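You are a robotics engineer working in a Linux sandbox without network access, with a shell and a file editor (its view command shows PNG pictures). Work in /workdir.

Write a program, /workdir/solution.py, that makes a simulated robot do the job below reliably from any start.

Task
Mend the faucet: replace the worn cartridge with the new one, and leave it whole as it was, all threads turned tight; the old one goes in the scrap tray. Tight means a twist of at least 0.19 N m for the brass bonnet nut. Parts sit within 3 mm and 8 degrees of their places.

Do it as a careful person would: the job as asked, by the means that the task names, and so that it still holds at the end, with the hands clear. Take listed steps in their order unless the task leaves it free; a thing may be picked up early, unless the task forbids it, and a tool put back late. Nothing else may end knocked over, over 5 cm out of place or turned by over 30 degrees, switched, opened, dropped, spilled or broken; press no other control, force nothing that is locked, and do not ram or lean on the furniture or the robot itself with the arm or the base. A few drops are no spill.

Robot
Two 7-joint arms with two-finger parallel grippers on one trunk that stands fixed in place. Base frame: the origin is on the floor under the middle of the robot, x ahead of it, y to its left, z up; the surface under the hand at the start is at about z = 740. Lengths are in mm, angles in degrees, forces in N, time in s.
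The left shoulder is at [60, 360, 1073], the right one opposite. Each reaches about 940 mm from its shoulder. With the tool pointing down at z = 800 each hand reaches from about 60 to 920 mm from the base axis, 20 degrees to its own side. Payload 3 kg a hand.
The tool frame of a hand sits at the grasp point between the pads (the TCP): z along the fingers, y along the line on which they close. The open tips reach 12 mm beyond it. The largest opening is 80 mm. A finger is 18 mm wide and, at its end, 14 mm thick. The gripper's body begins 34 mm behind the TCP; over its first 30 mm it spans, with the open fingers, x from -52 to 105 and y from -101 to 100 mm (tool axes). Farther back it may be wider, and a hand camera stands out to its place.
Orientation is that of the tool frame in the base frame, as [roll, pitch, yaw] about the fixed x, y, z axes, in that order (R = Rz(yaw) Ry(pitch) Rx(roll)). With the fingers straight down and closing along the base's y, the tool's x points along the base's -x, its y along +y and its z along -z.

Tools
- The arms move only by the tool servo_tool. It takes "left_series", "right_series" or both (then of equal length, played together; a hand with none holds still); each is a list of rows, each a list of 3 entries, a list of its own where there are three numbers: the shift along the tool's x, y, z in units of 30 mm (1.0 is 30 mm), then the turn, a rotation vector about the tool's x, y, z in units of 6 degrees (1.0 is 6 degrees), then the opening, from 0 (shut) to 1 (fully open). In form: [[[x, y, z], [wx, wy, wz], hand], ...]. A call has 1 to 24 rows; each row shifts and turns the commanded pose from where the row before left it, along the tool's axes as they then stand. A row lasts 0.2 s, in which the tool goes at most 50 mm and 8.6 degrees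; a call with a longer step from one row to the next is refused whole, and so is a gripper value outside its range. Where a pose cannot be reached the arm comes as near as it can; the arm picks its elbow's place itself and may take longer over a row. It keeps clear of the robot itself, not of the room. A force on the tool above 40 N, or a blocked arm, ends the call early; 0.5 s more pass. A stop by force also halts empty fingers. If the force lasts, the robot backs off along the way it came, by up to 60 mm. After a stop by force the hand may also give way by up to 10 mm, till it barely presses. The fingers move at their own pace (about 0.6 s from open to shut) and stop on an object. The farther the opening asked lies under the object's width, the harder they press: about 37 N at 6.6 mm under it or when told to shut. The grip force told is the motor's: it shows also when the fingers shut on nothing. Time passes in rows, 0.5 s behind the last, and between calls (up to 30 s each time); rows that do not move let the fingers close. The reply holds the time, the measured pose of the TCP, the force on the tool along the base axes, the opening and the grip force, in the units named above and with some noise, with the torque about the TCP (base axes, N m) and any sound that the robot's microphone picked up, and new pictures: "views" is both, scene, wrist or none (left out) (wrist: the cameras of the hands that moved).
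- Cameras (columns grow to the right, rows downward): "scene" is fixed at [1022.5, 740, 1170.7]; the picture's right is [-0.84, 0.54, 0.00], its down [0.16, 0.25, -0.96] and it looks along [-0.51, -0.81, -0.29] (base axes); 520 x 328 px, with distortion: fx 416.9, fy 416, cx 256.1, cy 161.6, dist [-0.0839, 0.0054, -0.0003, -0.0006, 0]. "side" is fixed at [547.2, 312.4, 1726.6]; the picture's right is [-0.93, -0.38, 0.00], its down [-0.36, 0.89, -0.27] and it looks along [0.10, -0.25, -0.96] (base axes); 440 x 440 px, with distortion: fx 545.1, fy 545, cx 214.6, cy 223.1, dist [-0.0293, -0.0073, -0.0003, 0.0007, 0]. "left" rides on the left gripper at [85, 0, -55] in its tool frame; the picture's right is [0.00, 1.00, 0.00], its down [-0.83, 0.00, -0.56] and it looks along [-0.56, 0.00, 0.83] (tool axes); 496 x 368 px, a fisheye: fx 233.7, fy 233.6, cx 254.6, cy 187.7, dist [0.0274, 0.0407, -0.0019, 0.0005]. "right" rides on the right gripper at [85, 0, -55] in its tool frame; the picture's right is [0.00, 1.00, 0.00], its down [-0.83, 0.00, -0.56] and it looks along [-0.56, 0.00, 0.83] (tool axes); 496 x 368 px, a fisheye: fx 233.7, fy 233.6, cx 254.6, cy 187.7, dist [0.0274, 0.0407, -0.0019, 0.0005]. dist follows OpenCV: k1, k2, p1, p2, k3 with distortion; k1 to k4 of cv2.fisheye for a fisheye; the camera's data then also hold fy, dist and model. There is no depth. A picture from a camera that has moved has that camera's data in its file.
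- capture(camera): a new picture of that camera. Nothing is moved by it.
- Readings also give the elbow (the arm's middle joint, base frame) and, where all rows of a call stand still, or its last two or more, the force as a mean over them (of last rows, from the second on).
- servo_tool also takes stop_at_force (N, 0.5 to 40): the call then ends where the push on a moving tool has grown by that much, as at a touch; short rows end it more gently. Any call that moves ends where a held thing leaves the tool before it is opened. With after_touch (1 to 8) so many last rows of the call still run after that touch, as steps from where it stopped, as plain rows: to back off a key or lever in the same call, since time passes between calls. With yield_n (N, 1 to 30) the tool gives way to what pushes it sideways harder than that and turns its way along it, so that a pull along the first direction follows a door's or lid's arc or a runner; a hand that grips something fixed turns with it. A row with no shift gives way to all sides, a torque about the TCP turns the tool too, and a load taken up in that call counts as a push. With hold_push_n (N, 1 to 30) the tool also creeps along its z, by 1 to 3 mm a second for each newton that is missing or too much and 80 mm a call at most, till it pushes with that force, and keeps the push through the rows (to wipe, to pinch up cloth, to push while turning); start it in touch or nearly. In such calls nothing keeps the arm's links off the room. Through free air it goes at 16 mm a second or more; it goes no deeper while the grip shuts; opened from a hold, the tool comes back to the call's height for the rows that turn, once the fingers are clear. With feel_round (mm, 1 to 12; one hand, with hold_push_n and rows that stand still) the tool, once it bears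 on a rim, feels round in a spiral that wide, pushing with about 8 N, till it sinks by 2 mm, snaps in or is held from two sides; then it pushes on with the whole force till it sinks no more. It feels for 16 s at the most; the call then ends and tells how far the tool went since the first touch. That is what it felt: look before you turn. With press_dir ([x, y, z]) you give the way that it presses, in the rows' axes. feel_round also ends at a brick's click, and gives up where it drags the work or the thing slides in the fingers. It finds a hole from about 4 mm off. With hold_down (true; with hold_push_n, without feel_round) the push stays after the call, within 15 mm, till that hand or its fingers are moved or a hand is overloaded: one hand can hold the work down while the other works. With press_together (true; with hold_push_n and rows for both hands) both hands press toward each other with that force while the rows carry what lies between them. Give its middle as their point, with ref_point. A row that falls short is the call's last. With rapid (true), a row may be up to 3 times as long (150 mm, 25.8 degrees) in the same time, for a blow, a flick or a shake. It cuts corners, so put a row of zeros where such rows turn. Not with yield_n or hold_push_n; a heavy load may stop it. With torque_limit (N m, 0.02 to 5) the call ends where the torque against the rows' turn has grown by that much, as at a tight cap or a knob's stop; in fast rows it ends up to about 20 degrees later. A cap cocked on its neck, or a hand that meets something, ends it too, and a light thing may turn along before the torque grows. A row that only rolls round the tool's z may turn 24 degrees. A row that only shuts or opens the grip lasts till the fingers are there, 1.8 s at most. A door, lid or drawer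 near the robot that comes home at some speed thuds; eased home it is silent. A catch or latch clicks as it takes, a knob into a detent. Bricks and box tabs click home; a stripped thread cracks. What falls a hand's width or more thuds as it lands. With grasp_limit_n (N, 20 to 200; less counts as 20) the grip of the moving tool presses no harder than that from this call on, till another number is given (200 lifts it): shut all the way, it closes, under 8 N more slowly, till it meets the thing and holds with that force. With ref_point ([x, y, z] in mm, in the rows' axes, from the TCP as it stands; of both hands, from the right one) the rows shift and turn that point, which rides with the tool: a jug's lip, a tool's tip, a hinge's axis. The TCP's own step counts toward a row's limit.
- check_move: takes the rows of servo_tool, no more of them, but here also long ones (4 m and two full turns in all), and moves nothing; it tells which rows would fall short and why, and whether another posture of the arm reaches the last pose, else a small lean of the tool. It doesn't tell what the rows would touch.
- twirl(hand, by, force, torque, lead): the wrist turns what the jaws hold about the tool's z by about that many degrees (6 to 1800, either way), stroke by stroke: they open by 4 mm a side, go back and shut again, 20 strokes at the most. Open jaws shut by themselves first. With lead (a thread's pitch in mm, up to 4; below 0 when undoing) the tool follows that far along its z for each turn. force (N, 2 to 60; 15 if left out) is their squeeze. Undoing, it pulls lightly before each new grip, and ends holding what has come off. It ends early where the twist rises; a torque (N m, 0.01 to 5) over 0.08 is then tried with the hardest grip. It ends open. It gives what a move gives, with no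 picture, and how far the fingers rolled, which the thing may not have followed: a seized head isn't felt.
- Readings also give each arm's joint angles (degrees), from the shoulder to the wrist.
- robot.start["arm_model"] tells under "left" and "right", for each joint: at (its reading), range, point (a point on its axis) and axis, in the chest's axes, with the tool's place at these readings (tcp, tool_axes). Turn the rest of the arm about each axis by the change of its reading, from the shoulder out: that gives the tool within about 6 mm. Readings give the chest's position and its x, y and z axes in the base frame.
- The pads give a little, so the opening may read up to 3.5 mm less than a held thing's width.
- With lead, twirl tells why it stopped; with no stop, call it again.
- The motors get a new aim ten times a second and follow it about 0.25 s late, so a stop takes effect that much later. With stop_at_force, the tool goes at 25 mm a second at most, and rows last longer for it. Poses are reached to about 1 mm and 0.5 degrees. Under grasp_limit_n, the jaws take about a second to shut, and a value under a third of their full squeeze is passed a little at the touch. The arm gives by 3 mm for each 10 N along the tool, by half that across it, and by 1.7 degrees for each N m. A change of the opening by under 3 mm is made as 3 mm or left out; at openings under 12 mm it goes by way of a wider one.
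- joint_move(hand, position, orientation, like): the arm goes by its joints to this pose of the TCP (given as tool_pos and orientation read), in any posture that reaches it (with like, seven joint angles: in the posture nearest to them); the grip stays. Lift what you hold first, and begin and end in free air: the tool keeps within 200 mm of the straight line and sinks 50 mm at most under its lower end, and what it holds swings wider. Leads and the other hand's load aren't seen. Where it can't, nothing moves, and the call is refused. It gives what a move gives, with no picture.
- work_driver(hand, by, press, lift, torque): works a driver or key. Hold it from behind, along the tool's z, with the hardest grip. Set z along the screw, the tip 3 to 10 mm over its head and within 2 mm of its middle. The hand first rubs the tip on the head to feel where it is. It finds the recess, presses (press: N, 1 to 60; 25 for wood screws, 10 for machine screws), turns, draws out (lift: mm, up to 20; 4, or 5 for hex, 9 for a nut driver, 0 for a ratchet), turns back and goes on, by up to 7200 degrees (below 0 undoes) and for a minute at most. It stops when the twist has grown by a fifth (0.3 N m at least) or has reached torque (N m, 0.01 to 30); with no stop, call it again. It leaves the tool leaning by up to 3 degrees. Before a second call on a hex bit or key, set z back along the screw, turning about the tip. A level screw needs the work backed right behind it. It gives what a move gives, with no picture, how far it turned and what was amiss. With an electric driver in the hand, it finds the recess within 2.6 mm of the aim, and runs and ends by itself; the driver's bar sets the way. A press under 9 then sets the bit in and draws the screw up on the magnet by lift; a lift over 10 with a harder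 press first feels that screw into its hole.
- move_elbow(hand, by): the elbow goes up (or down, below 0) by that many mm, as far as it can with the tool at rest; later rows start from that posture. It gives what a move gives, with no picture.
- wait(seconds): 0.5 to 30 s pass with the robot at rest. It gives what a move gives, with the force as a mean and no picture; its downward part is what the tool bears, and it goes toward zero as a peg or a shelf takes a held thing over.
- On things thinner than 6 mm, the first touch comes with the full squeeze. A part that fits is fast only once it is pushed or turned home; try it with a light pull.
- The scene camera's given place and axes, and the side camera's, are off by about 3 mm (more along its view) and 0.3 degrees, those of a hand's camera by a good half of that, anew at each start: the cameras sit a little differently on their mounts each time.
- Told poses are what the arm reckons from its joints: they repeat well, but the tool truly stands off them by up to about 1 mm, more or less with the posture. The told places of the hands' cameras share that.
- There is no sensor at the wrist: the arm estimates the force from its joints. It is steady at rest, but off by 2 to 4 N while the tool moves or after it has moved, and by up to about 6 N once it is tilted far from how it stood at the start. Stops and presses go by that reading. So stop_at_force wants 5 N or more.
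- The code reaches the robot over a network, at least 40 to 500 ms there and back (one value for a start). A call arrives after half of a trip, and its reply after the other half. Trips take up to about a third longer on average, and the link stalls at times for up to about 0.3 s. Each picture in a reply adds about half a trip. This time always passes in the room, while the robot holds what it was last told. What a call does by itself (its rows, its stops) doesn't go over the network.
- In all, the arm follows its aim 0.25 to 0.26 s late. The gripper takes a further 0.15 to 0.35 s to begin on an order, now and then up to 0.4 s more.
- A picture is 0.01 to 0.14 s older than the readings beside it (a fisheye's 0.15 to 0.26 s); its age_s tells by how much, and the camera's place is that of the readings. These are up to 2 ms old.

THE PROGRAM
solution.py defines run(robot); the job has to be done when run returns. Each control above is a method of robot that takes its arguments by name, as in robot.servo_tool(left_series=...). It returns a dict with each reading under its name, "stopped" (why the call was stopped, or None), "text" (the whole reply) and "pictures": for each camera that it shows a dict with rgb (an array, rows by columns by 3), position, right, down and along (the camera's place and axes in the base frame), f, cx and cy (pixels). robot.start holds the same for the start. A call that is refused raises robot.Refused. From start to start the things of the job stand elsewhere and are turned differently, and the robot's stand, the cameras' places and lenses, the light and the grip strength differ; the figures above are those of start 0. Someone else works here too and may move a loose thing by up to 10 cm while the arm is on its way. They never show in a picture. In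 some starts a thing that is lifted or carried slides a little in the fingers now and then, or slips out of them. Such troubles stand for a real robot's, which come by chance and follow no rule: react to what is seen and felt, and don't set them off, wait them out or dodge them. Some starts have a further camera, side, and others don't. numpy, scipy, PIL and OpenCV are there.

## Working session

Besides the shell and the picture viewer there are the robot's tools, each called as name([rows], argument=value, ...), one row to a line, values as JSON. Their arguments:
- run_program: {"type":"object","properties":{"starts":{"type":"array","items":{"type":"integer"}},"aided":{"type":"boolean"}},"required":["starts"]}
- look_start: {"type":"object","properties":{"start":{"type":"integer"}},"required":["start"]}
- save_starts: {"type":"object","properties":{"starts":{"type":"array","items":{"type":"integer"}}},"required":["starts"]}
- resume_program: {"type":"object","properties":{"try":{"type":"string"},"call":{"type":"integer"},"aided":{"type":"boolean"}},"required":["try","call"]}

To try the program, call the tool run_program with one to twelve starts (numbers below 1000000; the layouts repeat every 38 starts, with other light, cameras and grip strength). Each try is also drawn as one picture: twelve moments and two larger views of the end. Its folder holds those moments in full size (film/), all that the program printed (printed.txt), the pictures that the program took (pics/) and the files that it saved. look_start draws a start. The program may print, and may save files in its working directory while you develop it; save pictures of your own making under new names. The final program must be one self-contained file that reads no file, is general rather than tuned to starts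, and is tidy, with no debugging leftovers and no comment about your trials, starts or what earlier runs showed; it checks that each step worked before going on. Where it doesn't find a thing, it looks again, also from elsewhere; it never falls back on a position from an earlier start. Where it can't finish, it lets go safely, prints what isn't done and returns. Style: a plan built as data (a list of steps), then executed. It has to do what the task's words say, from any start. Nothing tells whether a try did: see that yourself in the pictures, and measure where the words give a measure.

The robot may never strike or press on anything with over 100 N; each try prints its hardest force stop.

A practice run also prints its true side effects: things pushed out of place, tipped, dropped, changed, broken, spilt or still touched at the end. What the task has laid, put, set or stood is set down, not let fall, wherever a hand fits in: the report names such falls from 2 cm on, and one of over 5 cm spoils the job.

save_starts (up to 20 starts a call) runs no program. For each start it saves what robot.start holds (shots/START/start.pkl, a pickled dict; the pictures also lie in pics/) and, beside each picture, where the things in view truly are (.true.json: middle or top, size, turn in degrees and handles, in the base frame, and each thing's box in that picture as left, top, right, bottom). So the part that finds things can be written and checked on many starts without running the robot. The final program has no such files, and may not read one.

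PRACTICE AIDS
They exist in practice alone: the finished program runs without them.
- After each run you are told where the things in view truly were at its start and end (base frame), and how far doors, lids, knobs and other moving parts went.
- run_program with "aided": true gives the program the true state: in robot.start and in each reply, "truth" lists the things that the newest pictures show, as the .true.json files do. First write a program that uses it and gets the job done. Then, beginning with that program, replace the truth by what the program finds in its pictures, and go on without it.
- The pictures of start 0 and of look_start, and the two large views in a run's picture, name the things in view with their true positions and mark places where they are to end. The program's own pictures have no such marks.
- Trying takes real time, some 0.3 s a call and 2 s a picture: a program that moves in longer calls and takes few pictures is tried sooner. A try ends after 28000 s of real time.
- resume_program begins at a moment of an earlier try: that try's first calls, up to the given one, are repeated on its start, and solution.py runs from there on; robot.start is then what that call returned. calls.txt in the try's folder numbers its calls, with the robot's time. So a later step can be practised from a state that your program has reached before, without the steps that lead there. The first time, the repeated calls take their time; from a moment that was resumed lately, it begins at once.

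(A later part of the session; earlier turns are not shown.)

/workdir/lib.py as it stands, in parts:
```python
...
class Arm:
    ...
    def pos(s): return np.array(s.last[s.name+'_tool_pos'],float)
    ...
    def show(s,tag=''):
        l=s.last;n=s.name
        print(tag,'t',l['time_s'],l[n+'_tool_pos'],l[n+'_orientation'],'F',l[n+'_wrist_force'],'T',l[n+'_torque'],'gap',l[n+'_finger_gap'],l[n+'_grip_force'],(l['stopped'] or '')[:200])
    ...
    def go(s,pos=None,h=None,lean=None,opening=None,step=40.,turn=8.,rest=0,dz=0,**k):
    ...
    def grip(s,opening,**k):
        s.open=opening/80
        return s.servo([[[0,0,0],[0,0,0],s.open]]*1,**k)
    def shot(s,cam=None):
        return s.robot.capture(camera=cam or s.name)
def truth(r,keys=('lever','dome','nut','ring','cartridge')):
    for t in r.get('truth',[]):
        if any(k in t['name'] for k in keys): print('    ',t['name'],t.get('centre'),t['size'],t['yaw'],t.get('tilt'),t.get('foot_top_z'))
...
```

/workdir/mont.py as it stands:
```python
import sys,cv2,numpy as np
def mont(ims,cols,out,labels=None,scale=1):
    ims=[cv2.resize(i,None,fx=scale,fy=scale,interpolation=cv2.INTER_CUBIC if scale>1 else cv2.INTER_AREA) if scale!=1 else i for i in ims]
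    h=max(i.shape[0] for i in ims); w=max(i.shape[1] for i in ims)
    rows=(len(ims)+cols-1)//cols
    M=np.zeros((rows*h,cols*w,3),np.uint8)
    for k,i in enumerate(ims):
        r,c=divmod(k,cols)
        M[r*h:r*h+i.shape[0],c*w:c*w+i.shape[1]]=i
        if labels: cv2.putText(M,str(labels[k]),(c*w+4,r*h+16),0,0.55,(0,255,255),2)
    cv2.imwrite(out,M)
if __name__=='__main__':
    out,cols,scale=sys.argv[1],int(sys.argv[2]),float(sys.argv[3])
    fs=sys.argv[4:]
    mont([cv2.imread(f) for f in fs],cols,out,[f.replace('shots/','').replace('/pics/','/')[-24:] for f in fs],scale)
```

resume_program(try="runs/011_start0", call=69, aided=true)

```text
start 0: the program ran to its end; ended at 179 s after 49 calls; force stops 1, the hardest at 106 N; side effects: mixer worn is still touched; picture: runs/012_start0/film.png
truly, at the start (base frame, mm): new cartridge middle [454.0, -26.0, 777.0], turned 97.0 degrees; faucet lever middle [644.0, -35.0, 879.0], turned -135.0 degrees; chrome dome middle [619.0, -60.0, 834.0], turned -135.0 degrees; scrap tray top [601.0, 104.0, 744.0], turned -153.0 degrees; scrap tray middle [601.0, 104.0, 752.0], turned -153.0 degrees; faucet leaflet middle [849.0, -96.0, 873.0], turned -134.0 degrees; blue liner tile middle [745.0, 250.0, 748.0], turned -45.0 degrees; green tile middle [764.0, 320.0, 745.0], turned -135.0 degrees
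truly, at the end (base frame, mm): new cartridge middle [455.0, -26.0, 777.0], turned 98.0 degrees; limit ring middle [497.0, -67.0, 744.0], turned -135.0 degrees; faucet lever middle [544.0, -166.0, 760.0], turned -135.0 degrees; brass bonnet nut middle [525.0, 8.0, 761.0], turned 139.0 degrees; chrome dome middle [471.0, -119.0, 764.0], turned -135.0 degrees; worn cartridge middle [620.0, -62.0, 851.0], turned -135.0 degrees; scrap tray top [601.0, 104.0, 744.0], turned -153.0 degrees; scrap tray middle [601.0, 104.0, 752.0], turned -153.0 degrees; faucet leaflet middle [849.0, -96.0, 873.0], turned -134.0 degrees; blue liner tile middle [841.0, 155.0, 748.0], turned -45.0 degrees; blue liner tile middle [745.0, 250.0, 748.0], turned -45.0 degrees; long white tile middle [894.0, 190.0, 745.0], turned -45.0 degrees; patterned tile middle [820.0, 264.0, 745.0], turned 45.0 degrees; green tile middle [764.0, 320.0, 745.0], turned -135.0 degrees

pull t 147.2 [618.3, -60.3, 853.4] [-179.8, 1.2, -135.0] F [0.4, 0.7, 0.7] T [-0.05, -0.08, -0.02] gap 32.7 37.0 
pull t 148.2 [618.4, -60.2, 855.8] [-179.8, 1.2, -135.0] F [1.2, 2.0, 0.0] T [-0.17, -0.01, -0.06] gap 32.7 37.7 
pull t 149.2 [618.4, -60.2, 857.8] [-179.8, 1.2, -135.0] F [1.7, 1.4, -0.7] T [-0.17, 0.11, -0.05] gap 32.7 37.3 
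pull t 150.2 [618.3, -60.4, 859.6] [-179.8, 1.2, -135.0] F [1.4, 1.5, -1.4] T [-0.22, 0.06, -0.08] gap 32.7 37.0 
pull t 151.2 [618.3, -60.3, 861.6] [-179.8, 1.2, -135.0] F [1.2, 0.7, -1.5] T [-0.13, -0.05, -0.03] gap 32.7 37.2 
pull t 152.2 [618.3, -60.3, 863.9] [-179.8, 1.2, -135.0] F [0.3, -1.6, -0.5] T [0.16, -0.12, -0.09] gap 32.7 37.5 
     limit ring [619.0, -60.0, 856.0] [33.0, 33.0, 9.0] -135.0 0 [852.0, 861.0]
     worn cartridge [620.0, -62.0, 839.0] [35.0, 38.0, 74.0] -135.0 0 [802.0, 876.0]
touch t 160.9 [509.6, -59.6, 778.9] [179.5, 0.0, -135.1] F [1.1, 1.4, 0.6] T [-0.15, 0.06, 0.06] gap 32.7 36.9 stopped in row 3 (right hand): the force on the tool changed by as much as was asked; the commanded pose now lies on the row's line, as far along as the tool got
     limit ring [497.0, -67.0, 744.0] [33.0, 33.0, 9.0] -135.0 0 [740.0, 749.0]
     brass bonnet nut [525.0, 8.0, 761.0] [48.0, 48.0, 42.0] 139.0 0 [740.0, 782.0]
     worn cartridge [620.0, -62.0, 839.0] [35.0, 38.0, 74.0] -135.0 0 [802.0, 876.0]
     limit ring [497.0, -67.0, 744.0] [33.0, 33.0, 9.0] -135.0 0 [740.0, 749.0]
     worn cartridge [620.0, -62.0, 839.0] [35.0, 38.0, 74.0] -135.0 0 [802.0, 876.0]
worn t 171.5 [619.1, -59.3, 865.8] [-179.9, -0.4, -135.1] F [0.7, 0.5, 1.1] T [-0.14, -0.09, -0.04] gap 9.0 37.1 
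pull t 172.9 [619.1, -59.4, 865.8] [-179.9, -0.4, -135.1] F [1.5, 1.1, -3.9] T [-0.11, -0.13, -0.03] gap 9.0 36.9 
pull t 174.0 [619.3, -59.5, 867.9] [-179.9, -0.5, -135.1] F [0.6, 0.5, -5.7] T [-0.14, -0.04, -0.03] gap 9.0 36.6 
pull t 174.9 [619.2, -59.5, 870.7] [-179.9, -0.4, -135.1] F [1.2, -0.2, -7.4] T [-0.06, 0.01, -0.03] gap 9.0 37.0 
pull t 175.9 [619.6, -59.3, 874.4] [-179.9, -0.4, -135.1] F [1.9, 1.7, -0.6] T [-0.25, 0.1, 0.02] gap 9.0 37.1 
pull t 176.9 [619.6, -59.3, 876.0] [-179.9, -0.4, -135.1] F [1.6, 0.8, -1.3] T [-0.16, 0.11, 0.0] gap 9.0 36.8 
pull t 177.9 [619.5, -59.4, 877.7] [-179.9, -0.4, -135.1] F [0.8, 1.1, -1.8] T [-0.13, 0.02, 0.03] gap 9.0 36.9 
     limit ring [497.0, -67.0, 744.0] [33.0, 33.0, 9.0] -135.0 0 [740.0, 749.0]
     worn cartridge [620.0, -62.0, 851.0] [35.0, 38.0, 74.0] -135.0 0 [814.0, 888.0]
```

```bash
cd /workdir; D=$(ls -d runs/* | tail -1); head -16 $D/printed.txt | cut -c1-150; cat > crops.py <<'E'
import sys,cv2,glob
from mont import mont
D=sys.argv[1]; n=int(sys.argv[2]); m=int(sys.argv[3]) if len(sys.argv)>3 else 0
fs=[f for f in sorted(glob.glob(D+'/pics/*.png')) if '000_' not in f]
fs=fs[-n:len(fs)-m]
mont([cv2.imread(f)[90:330,150:360] for f in fs],5 if len(fs)>8 else 4,'view/a.png',[f.split('/')[-1] for f in fs],scale=1.9)
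E
python3 crops.py $D 11
```

```text
touch t 127.5 [523.4, 22.7, 794.0] [-179.7, 1.1, -134.7] F [1.0, 0.8, 0.8] T [-0.06, 0.05, 0.15] gap 0.0 28.7 stopped in row 13 (right hand): the forc
     limit ring [619.0, -60.0, 845.0] [33.0, 33.0, 9.0] -135.0 0 [840.0, 849.0]
     brass bonnet nut [525.0, 8.0, 761.0] [48.0, 48.0, 42.0] 139.0 0 [740.0, 782.0]
     worn cartridge [620.0, -62.0, 839.0] [35.0, 38.0, 74.0] -135.0 0 [802.0, 876.0]
     limit ring [619.0, -60.0, 845.0] [33.0, 33.0, 9.0] -135.0 0 [840.0, 849.0]
     worn cartridge [620.0, -62.0, 839.0] [35.0, 38.0, 74.0] -135.0 0 [802.0, 876.0]
ring t 145.8 [618.2, -60.1, 852.3] [-179.9, 1.2, -135.0] F [0.5, 1.0, 0.4] T [-0.07, -0.03, -0.01] gap 32.7 37.0 
pull t 147.2 [618.3, -60.3, 853.4] [-179.8, 1.2, -135.0] F [0.4, 0.7, 0.7] T [-0.05, -0.08, -0.02] gap 32.7 37.0 
pull t 148.2 [618.4, -60.2, 855.8] [-179.8, 1.2, -135.0] F [1.2, 2.0, 0.0] T [-0.17, -0.01, -0.06] gap 32.7 37.7 
pull t 149.2 [618.4, -60.2, 857.8] [-179.8, 1.2, -135.0] F [1.7, 1.4, -0.7] T [-0.17, 0.11, -0.05] gap 32.7 37.3 
pull t 150.2 [618.3, -60.4, 859.6] [-179.8, 1.2, -135.0] F [1.4, 1.5, -1.4] T [-0.22, 0.06, -0.08] gap 32.7 37.0 
pull t 151.2 [618.3, -60.3, 861.6] [-179.8, 1.2, -135.0] F [1.2, 0.7, -1.5] T [-0.13, -0.05, -0.03] gap 32.7 37.2 
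pull t 152.2 [618.3, -60.3, 863.9] [-179.8, 1.2, -135.0] F [0.3, -1.6, -0.5] T [0.16, -0.12, -0.09] gap 32.7 37.5 
     limit ring [619.0, -60.0, 856.0] [33.0, 33.0, 9.0] -135.0 0 [852.0, 861.0]
     worn cartridge [620.0, -62.0, 839.0] [35.0, 38.0, 74.0] -135.0 0 [802.0, 876.0]
touch t 160.9 [509.6, -59.6, 778.9] [179.5, 0.0, -135.1] F [1.1, 1.4, 0.6] T [-0.15, 0.06, 0.06] gap 32.7 36.9 stopped in row 3 (right hand): the forc
```

View /workdir/view/a.png

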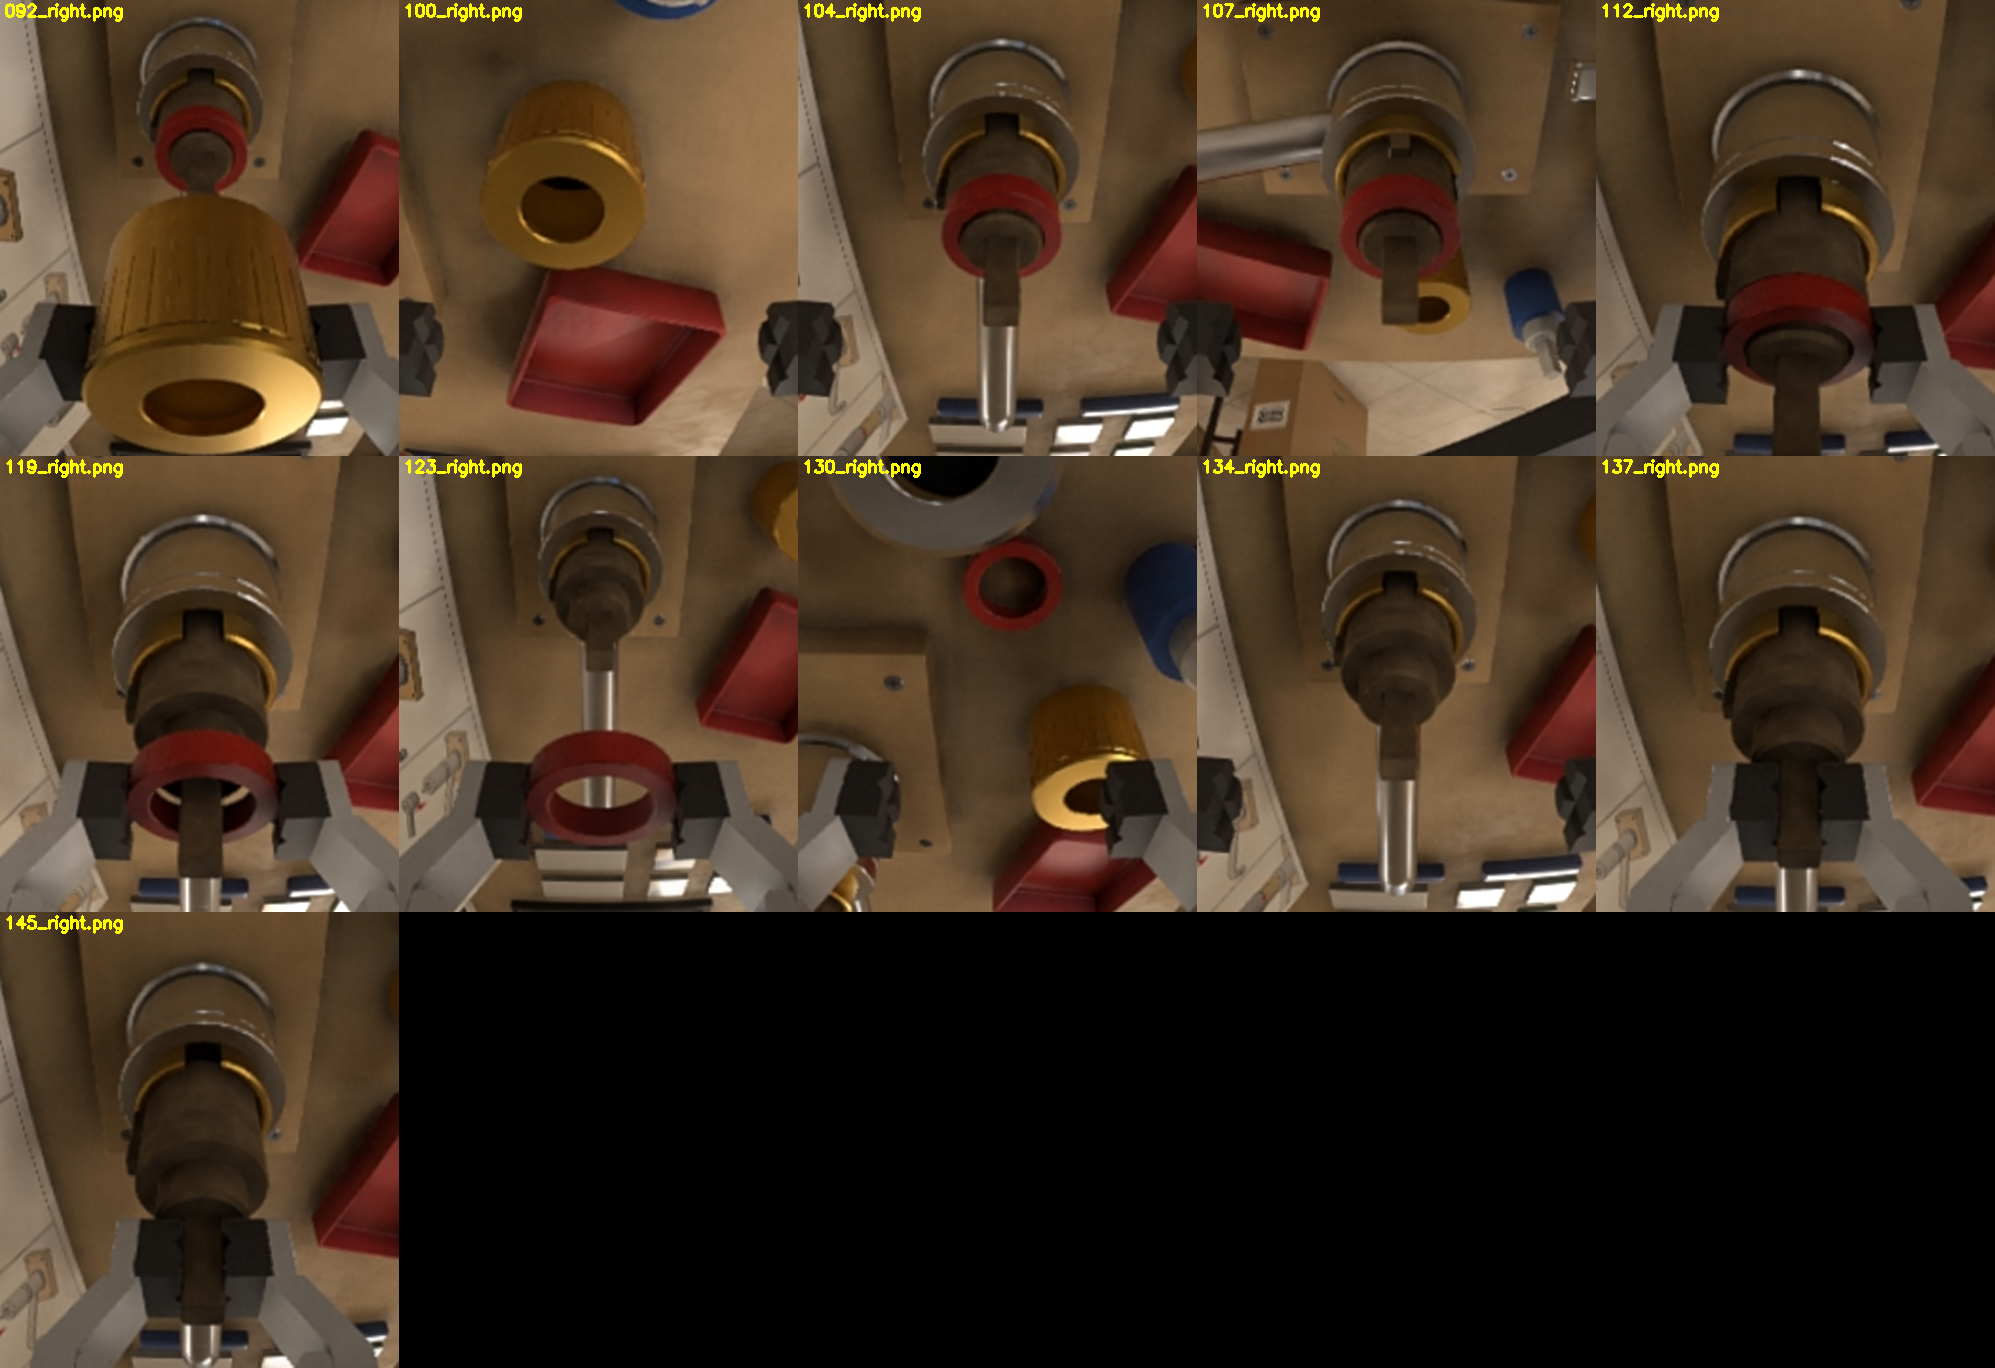

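```bash
cd /workdir; cat > solution.py <<'E'
import sys; sys.path.insert(0,'/workdir')
from lib import *
def run(robot):
    a=Arm(robot,'right',0); b=Arm(robot,'left')
    F=np.array([618.8,-60.]); C=np.array([454,-26.])
    a.go([*F,940],step=15); a.go(h=45,lean=0); a.shot(); a.go([601,104,940]); a.go([601,104,830]); a.go([601,104,800],stop_at_force=6,step=2); a.show('touch')
    a.grip(60); a.go([601,104,940]); truth(a.shot(),['worn'])
    a.go([*F,940],opening=80); a.go([*F,870])
    for h in (-45,0,45,90,135,180):
        a.go(h=h); a.shot()
    a.go([*F,940],45)
    for h in (45,135):
        d=np.array([np.cos(np.radians(h)),np.sin(np.radians(h))])
        a.go([*(F+d*70),880],h); a.shot()
E
```

```text
(no output)
```

resume_program(try="runs/012_start0", call=118, aided=true)

```text
start 0: the program ran to its end; ended at 219 s after 28 calls; force stops 1, the hardest at 109 N; side effects: none; picture: runs/013_start0/film.png
truly, at the start (base frame, mm): new cartridge middle [454.0, -26.0, 777.0], turned 97.0 degrees; faucet lever middle [644.0, -35.0, 879.0], turned -135.0 degrees; chrome dome middle [619.0, -60.0, 834.0], turned -135.0 degrees; scrap tray top [601.0, 104.0, 744.0], turned -153.0 degrees; scrap tray middle [601.0, 104.0, 752.0], turned -153.0 degrees; faucet leaflet middle [849.0, -96.0, 873.0], turned -134.0 degrees; blue liner tile middle [745.0, 250.0, 748.0], turned -45.0 degrees; green tile middle [764.0, 320.0, 745.0], turned -135.0 degrees
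truly, at the end (base frame, mm): new cartridge middle [454.0, -26.0, 777.0], turned 97.0 degrees; limit ring middle [512.0, -61.0, 782.0], turned -137.0 degrees; faucet lever middle [544.0, -166.0, 760.0], turned -135.0 degrees; brass bonnet nut middle [520.0, 19.0, 761.0], turned 135.0 degrees; chrome dome middle [471.0, -119.0, 764.0], turned -135.0 degrees; worn cartridge middle [513.0, -62.0, 777.0], turned -135.0 degrees; scrap tray top [601.0, 104.0, 744.0], turned -153.0 degrees; scrap tray middle [601.0, 104.0, 752.0], turned -153.0 degrees; faucet leaflet middle [849.0, -96.0, 873.0], turned -134.0 degrees; blue liner tile middle [745.0, 250.0, 748.0], turned -45.0 degrees; blue liner tile middle [841.0, 155.0, 748.0], turned -45.0 degrees; patterned tile middle [820.0, 264.0, 745.0], turned 45.0 degrees; long white tile middle [894.0, 190.0, 745.0], turned -45.0 degrees; green tile middle [764.0, 320.0, 745.0], turned -135.0 degrees
touch t 186.7 [600.6, 104.2, 800.9] [179.7, 0.0, -135.1] F [1.0, 0.9, 0.6] T [-0.14, 0.01, 0.07] gap 0.0 28.6 
     worn cartridge [513.0, -62.0, 777.0] [35.0, 38.0, 74.0] -135.0 0 [740.0, 814.0]
```

```bash
cd /workdir; D=$(ls -d runs/* | tail -1); python3 - <<E
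import cv2,glob
from mont import mont
fs=sorted(glob.glob('$D/pics/*.png'))[-8:]
ims=[cv2.imread(f)[115:255,185:325] for f in fs[:6]]+[cv2.imread(f)[0:140,185:325] for f in fs[6:]]
mont(ims,4,'view/a.png',scale=3.2)
E
```

```text
(no output)
```

View /workdir/view/a.png

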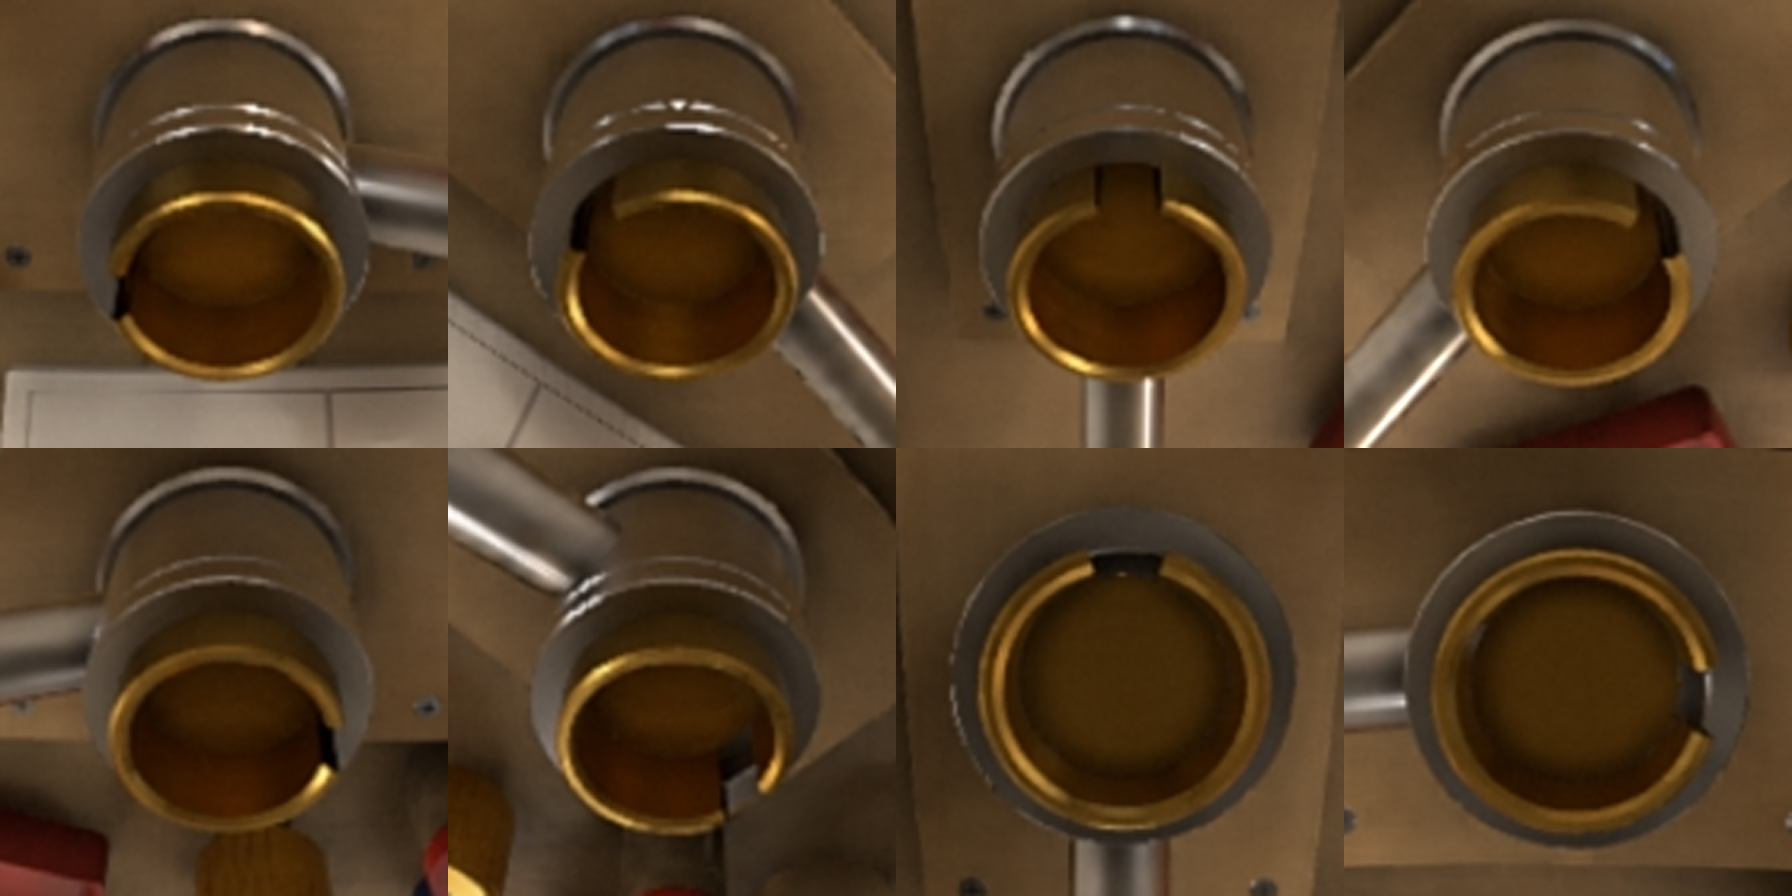

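```bash
cd /workdir; cat > solution.py <<'E'
import sys; sys.path.insert(0,'/workdir')
from lib import *
def run(robot):
    a=Arm(robot,'right'); b=Arm(robot,'left')
    c=np.array([849,-96.]); n=np.array([np.cos(np.radians(-44)),np.sin(np.radians(-44))]); t=np.array([-n[1],n[0]])
    b.go([430,300,1050],0,0)
    for u in (-150,-52,52):
        for z in (960,):
            p=c+n*(-5)+t*u
            a.go([*(p-n*40),1040],-44,0); a.go([*p,z],-44,0,step=10,stop_at_force=6); a.show(); a.shot()
            a.go([*(p-n*40),1040],-44,0)
E
```

```text
(no output)
```

run_program(starts=[0], aided=true)

```text
start 0: the program ran to its end; ended at 25 s after 13 calls; force stops 0; side effects: none; picture: runs/014_start0/film.png
truly, at the start (base frame, mm): new cartridge middle [454.0, -26.0, 777.0], turned 97.0 degrees; faucet lever middle [644.0, -35.0, 879.0], turned -135.0 degrees; chrome dome middle [619.0, -60.0, 834.0], turned -135.0 degrees; scrap tray top [601.0, 104.0, 744.0], turned -153.0 degrees; scrap tray middle [601.0, 104.0, 752.0], turned -153.0 degrees; faucet leaflet middle [849.0, -96.0, 873.0], turned -134.0 degrees; blue liner tile middle [745.0, 250.0, 748.0], turned -45.0 degrees; green tile middle [764.0, 320.0, 745.0], turned -135.0 degrees
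truly, at the end (base frame, mm): new cartridge middle [454.0, -26.0, 777.0], turned 97.0 degrees; faucet lever middle [644.0, -35.0, 879.0], turned -135.0 degrees; chrome dome middle [619.0, -60.0, 834.0], turned -135.0 degrees; scrap tray top [601.0, 104.0, 744.0], turned -153.0 degrees; faucet leaflet middle [849.0, -96.0, 873.0], turned -134.0 degrees; blue liner tile middle [841.0, 155.0, 748.0], turned -45.0 degrees; scrap tray middle [601.0, 104.0, 752.0], turned -153.0 degrees; long white tile middle [894.0, 190.0, 745.0], turned -45.0 degrees; blue liner tile middle [745.0, 250.0, 748.0], turned -45.0 degrees
 t 7.8 [740.9, -200.1, 960.2] [-179.8, -0.1, 136.0] F [0.1, 1.1, 1.3] T [-0.23, -0.07, 0.03] gap 80.0 0.1 
 t 15.3 [808.7, -130.4, 959.6] [-179.9, -0.1, 136.0] F [0.4, -0.6, 0.7] T [0.13, -0.06, 0.05] gap 80.0 0.1 
 t 23.0 [821.8, -113.4, 959.4] [-179.9, -0.1, 136.0] F [0.9, 1.7, -0.4] T [-0.22, 0.06, 0.01] gap 80.0 0.1
```

```bash
cd /workdir; D=$(ls -d runs/* | tail -1); python3 - <<E
import cv2,glob
from mont import mont
fs=sorted(glob.glob('$D/pics/*.png'))[-3:]
ims=[cv2.rotate(cv2.imread(f)[100:330,160:350],cv2.ROTATE_180) for f in fs]
mont(ims,3,'view/a.png',scale=3.2)
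E
```

```text
(no output)
```

View /workdir/view/a.png

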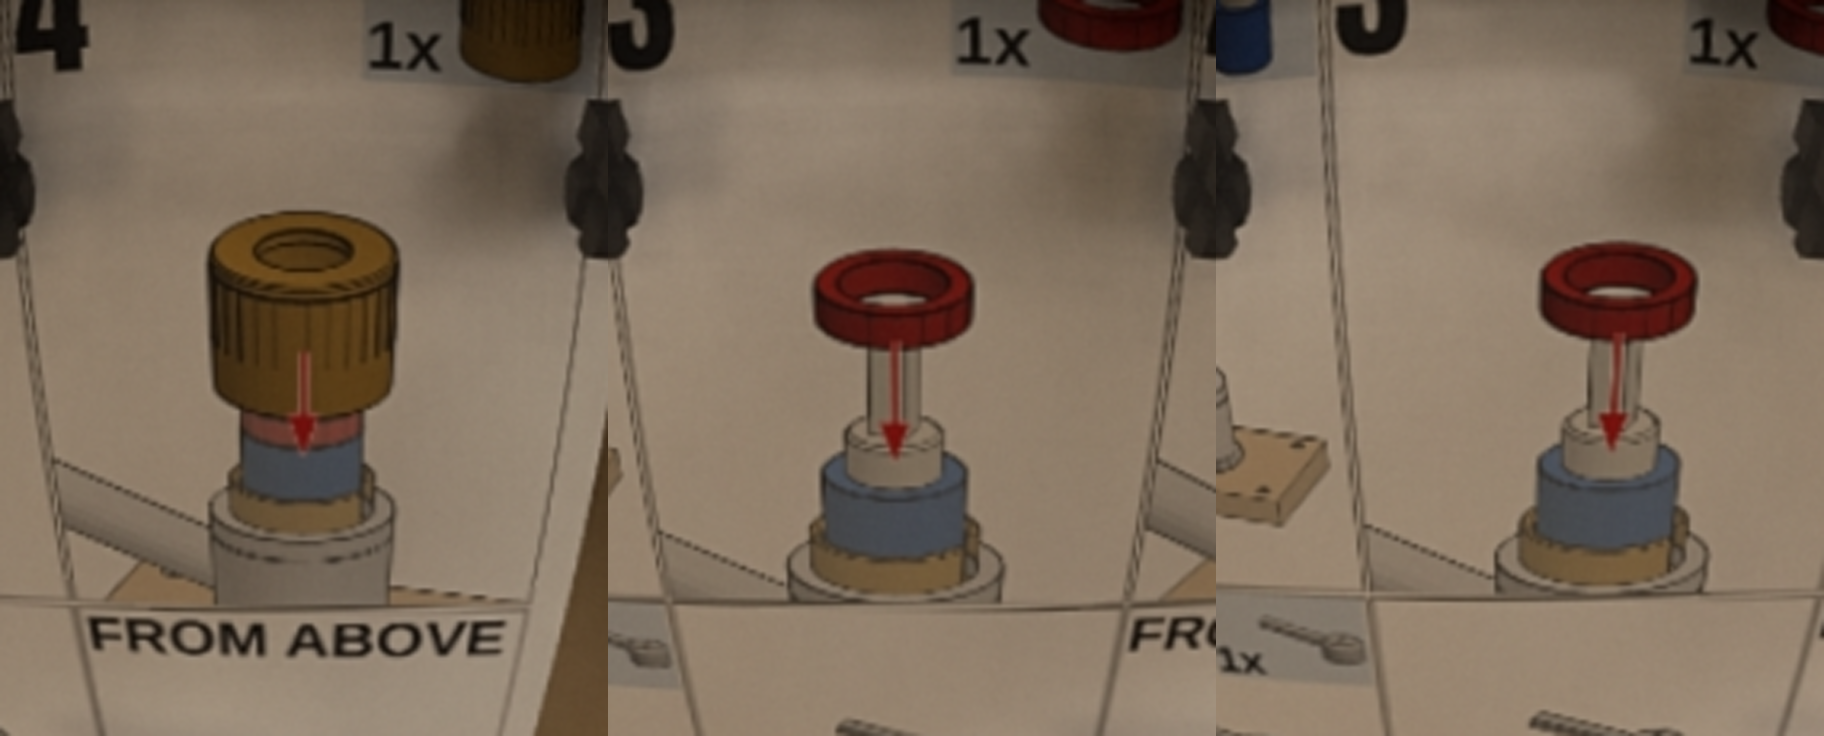

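View /workdir/runs/013_start0/film.png

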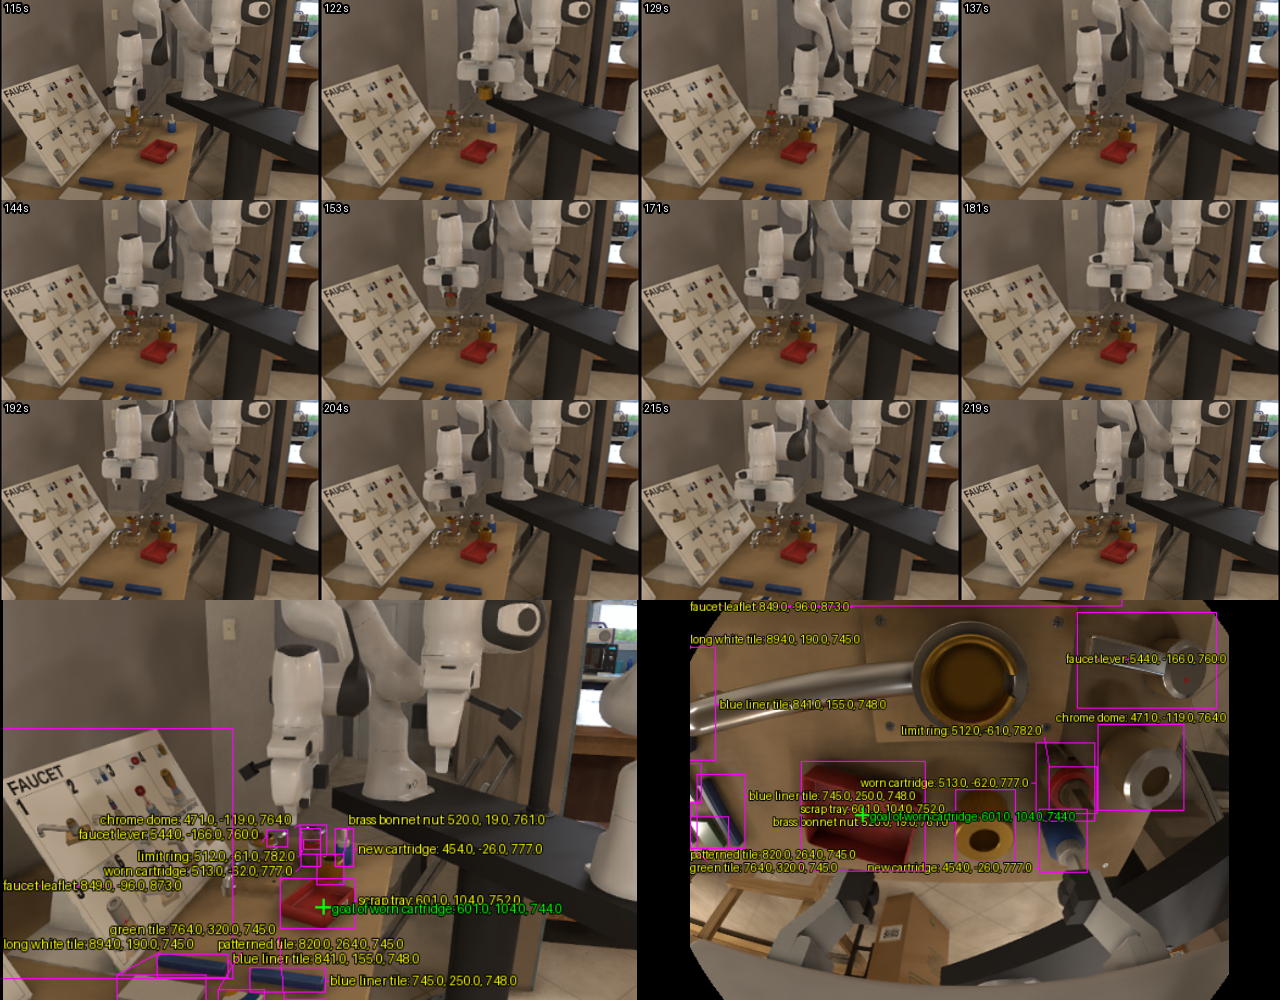

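```bash
cd /workdir; cat > cam.py <<'E'
import numpy as np, cv2, json, pickle, glob
class View:
    def __init__(s,p):
        s.rgb=p['rgb']; s.pos=np.array(p['position'],float)
        M=np.array([p['right'],p['down'],p['along']],float); U,_,Vt=np.linalg.svd(M); s.M=U@Vt
        s.f=np.array([p['f'],p.get('fy',p['f'])]); s.c=np.array([p['cx'],p['cy']]); s.k=np.array(p.get('dist',[0]*5),float); s.fish=p.get('model')=='fisheye'
    def project(s,P):
        q=(np.asarray(P,float)-s.pos)@s.M.T; k=s.k
        if s.fish:
            r=np.hypot(q[...,0],q[...,1])+1e-9; t=np.arctan2(r,q[...,2]); t2=t*t
            d=t*(1+t2*(k[0]+t2*(k[1]+t2*(k[2]+t2*k[3]))))
            return q[...,:2]*(d/r)[...,None]*s.f+s.c
        x=q[...,0]/q[...,2]; y=q[...,1]/q[...,2]; r2=x*x+y*y; g=1+r2*(k[0]+r2*(k[1]+r2*k[4]))
        return np.stack([x*g+2*k[2]*x*y+k[3]*(r2+2*x*x),y*g+k[2]*(r2+2*y*y)+2*k[3]*x*y],-1)*s.f+s.c
    def ray(s,uv):
        uv=np.asarray(uv,float); n=((uv-s.c)/s.f).reshape(-1,1,2)
        if s.fish:
            n=n[:,0]; d=np.hypot(n[:,0],n[:,1])+1e-12; t=d.copy(); k=s.k
            for _ in range(20):
                t2=t*t; t-=(t*(1+t2*(k[0]+t2*(k[1]+t2*(k[2]+t2*k[3]))))-d)/(1+t2*(3*k[0]+t2*(5*k[1]+t2*(7*k[2]+t2*9*k[3]))))
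            q=np.c_[n*(np.sin(t)/d)[:,None],np.cos(t)]
        else:
            n=cv2.undistortPoints(n,np.eye(3),s.k)[:,0]; q=np.c_[n,np.ones(len(n))]; q/=np.linalg.norm(q,axis=1)[:,None]
        return (q@s.M).reshape(uv.shape[:-1]+(3,))
    def at(s,uv,z):
        d=s.ray(uv); return s.pos+d*((z-s.pos[2])/d[...,2])[...,None]
    def top(s,c,ang,half,z,res=1.0):
        g=np.arange(-half,half,res); U,V=np.meshgrid(g,-g); a=np.radians(ang)
        P=np.stack([c[0]+U*np.cos(a)-V*np.sin(a),c[1]+U*np.sin(a)+V*np.cos(a),np.full_like(U,z,float)],-1)
        uv=s.project(P).astype(np.float32)
        return cv2.remap(s.rgb,uv[...,0],uv[...,1],cv2.INTER_CUBIC)
def load(png):
    p=json.load(open(png.replace('.png','.json'))); p['rgb']=cv2.imread(png)[:,:,::-1].copy(); return View(p)
def start(s):
    d=pickle.load(open(f'/workdir/shots/{s}/start.pkl','rb')); th={}
    for f in glob.glob(f'/workdir/shots/{s}/pics/*.true.json'):
        for t in json.load(open(f))['things']:
            if 'centre' in t: th[t['name']]=t
    return d,th
E
python3 - <<'E'
from cam import *
from mont import mont
ims=[];L=[]
for s in (0,1,2,4,7,10,11,13,14,15,19,20):
    d,th=start(s); v=View(d['pictures']['side']); F=th['chrome dome']
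    im=v.top(F['centre'],F['yaw']+180,350.,740,1.5)[:,:,::-1].copy()
    for k in range(-300,301,100):
        x=int((k+350)/1.5); cv2.line(im,(x,0),(x,466),(255,255,255) if k==0 else (90,90,90),1); cv2.line(im,(0,x),(466,x),(255,255,255) if k==0 else (90,90,90),1)
    ims.append(im); L.append(s)
mont(ims,4,'view/a.png',L)
E
```

```text
(no output)
```

View /workdir/view/a.png

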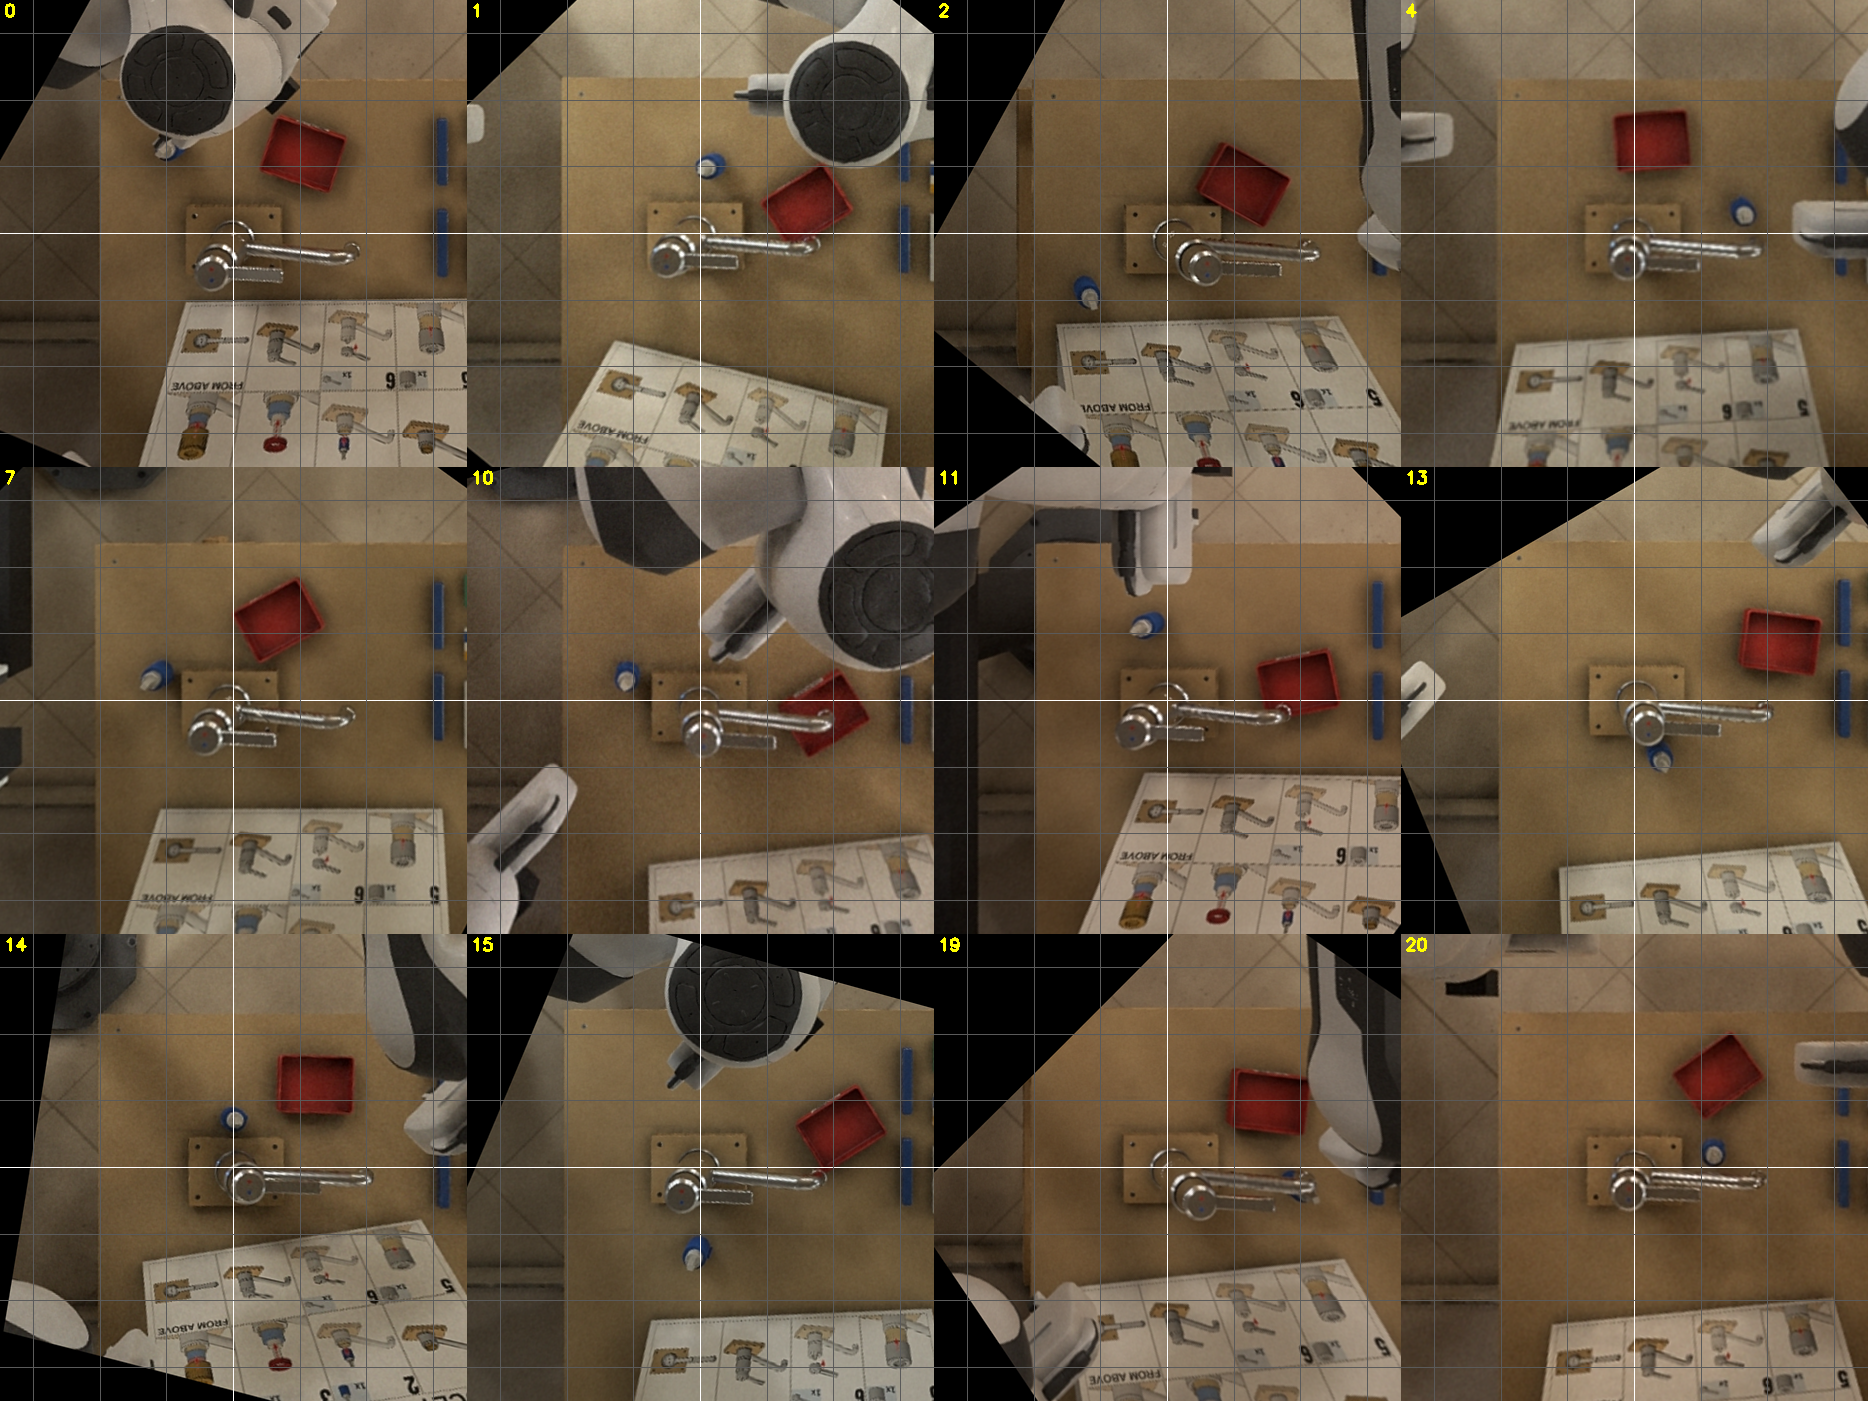

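```bash
cd /workdir; cat >> lib.py <<'E'
F0=np.array([618.8,-60.])
def uv(u,v,F=F0,ang=45):
    a=np.radians(ang); return F+u*np.array([np.cos(a),np.sin(a)])+v*np.array([-np.sin(a),np.cos(a)])
E
cat > solution.py <<'E'
import sys; sys.path.insert(0,'/workdir')
from lib import *
def run(robot):
    a=Arm(robot,'right'); b=Arm(robot,'left')
    F=F0; C=np.array([454,-26.])
    b.go([430,260,1050],0,0)
    def park(P,z,h,op=80,keys=()):
        a.go([*F,945],step=15); a.shot(); a.go([*P,945],h); a.go([*P,z+60]); a.go([*P,z-8],stop_at_force=6,step=4); a.show('touch')
        a.grip(op); a.go([*P,840]); truth(a.shot(),keys); a.go([*P,950],opening=80)
    a.go([*F,950],45,0); a.go([*F,900]);a.go([*F,882],step=10); a.grip(0); a.show('lever')
    park(uv(-160,-50),762,45,70,['lever'])
    a.go([*F,950]); a.go([*F,900]); a.shot(); a.go([*F,848],step=10); a.grip(0); a.show('dome')
    a.go(dz=10,step=1); a.show('pulled')
    park(uv(-160,55),778,45,80,['dome'])
    a.go([*F,950]); a.go([*F,900],-45); a.shot(); a.go([*F,843],step=10); a.grip(60)
    for i in range(8):
        a.grip(0); z=a.pos[2]; a.go(h=135,dz=0.75,turn=20,torque_limit=0.6)
        if a.last['stopped']: break
        if i==5:
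            a.go(dz=4); a.show('pull'); break
        a.grip(60); a.go(h=-45,turn=23)
    park(uv(-165,190),772,45,70,['nut'])
    a.go([*F,950]); a.go([*F,890]); truth(a.shot(),['ring','worn'])
    a.go([*F,854.5],step=10,opening=50); a.grip(0); a.show('ring'); a.shot()
    park(uv(25,195),754,135,50,['ring'])
    a.go([*F,950],45); a.go([*F,890]); truth(a.shot(),['worn']);
    a.go([*F,866],step=10,opening=40); a.grip(0); a.show('worn'); a.go(dz=12,step=1)
    park([601,104],808,45,40,['worn'])
    h=7
    a.go([*C,950],h); a.go([*C,850],opening=40); a.shot(); a.go([*C,804],step=10); a.grip(0); a.show('new'); a.shot()
    a.go([*C,950]); truth(a.shot(),['new'])
E
```

```text
(no output)
```

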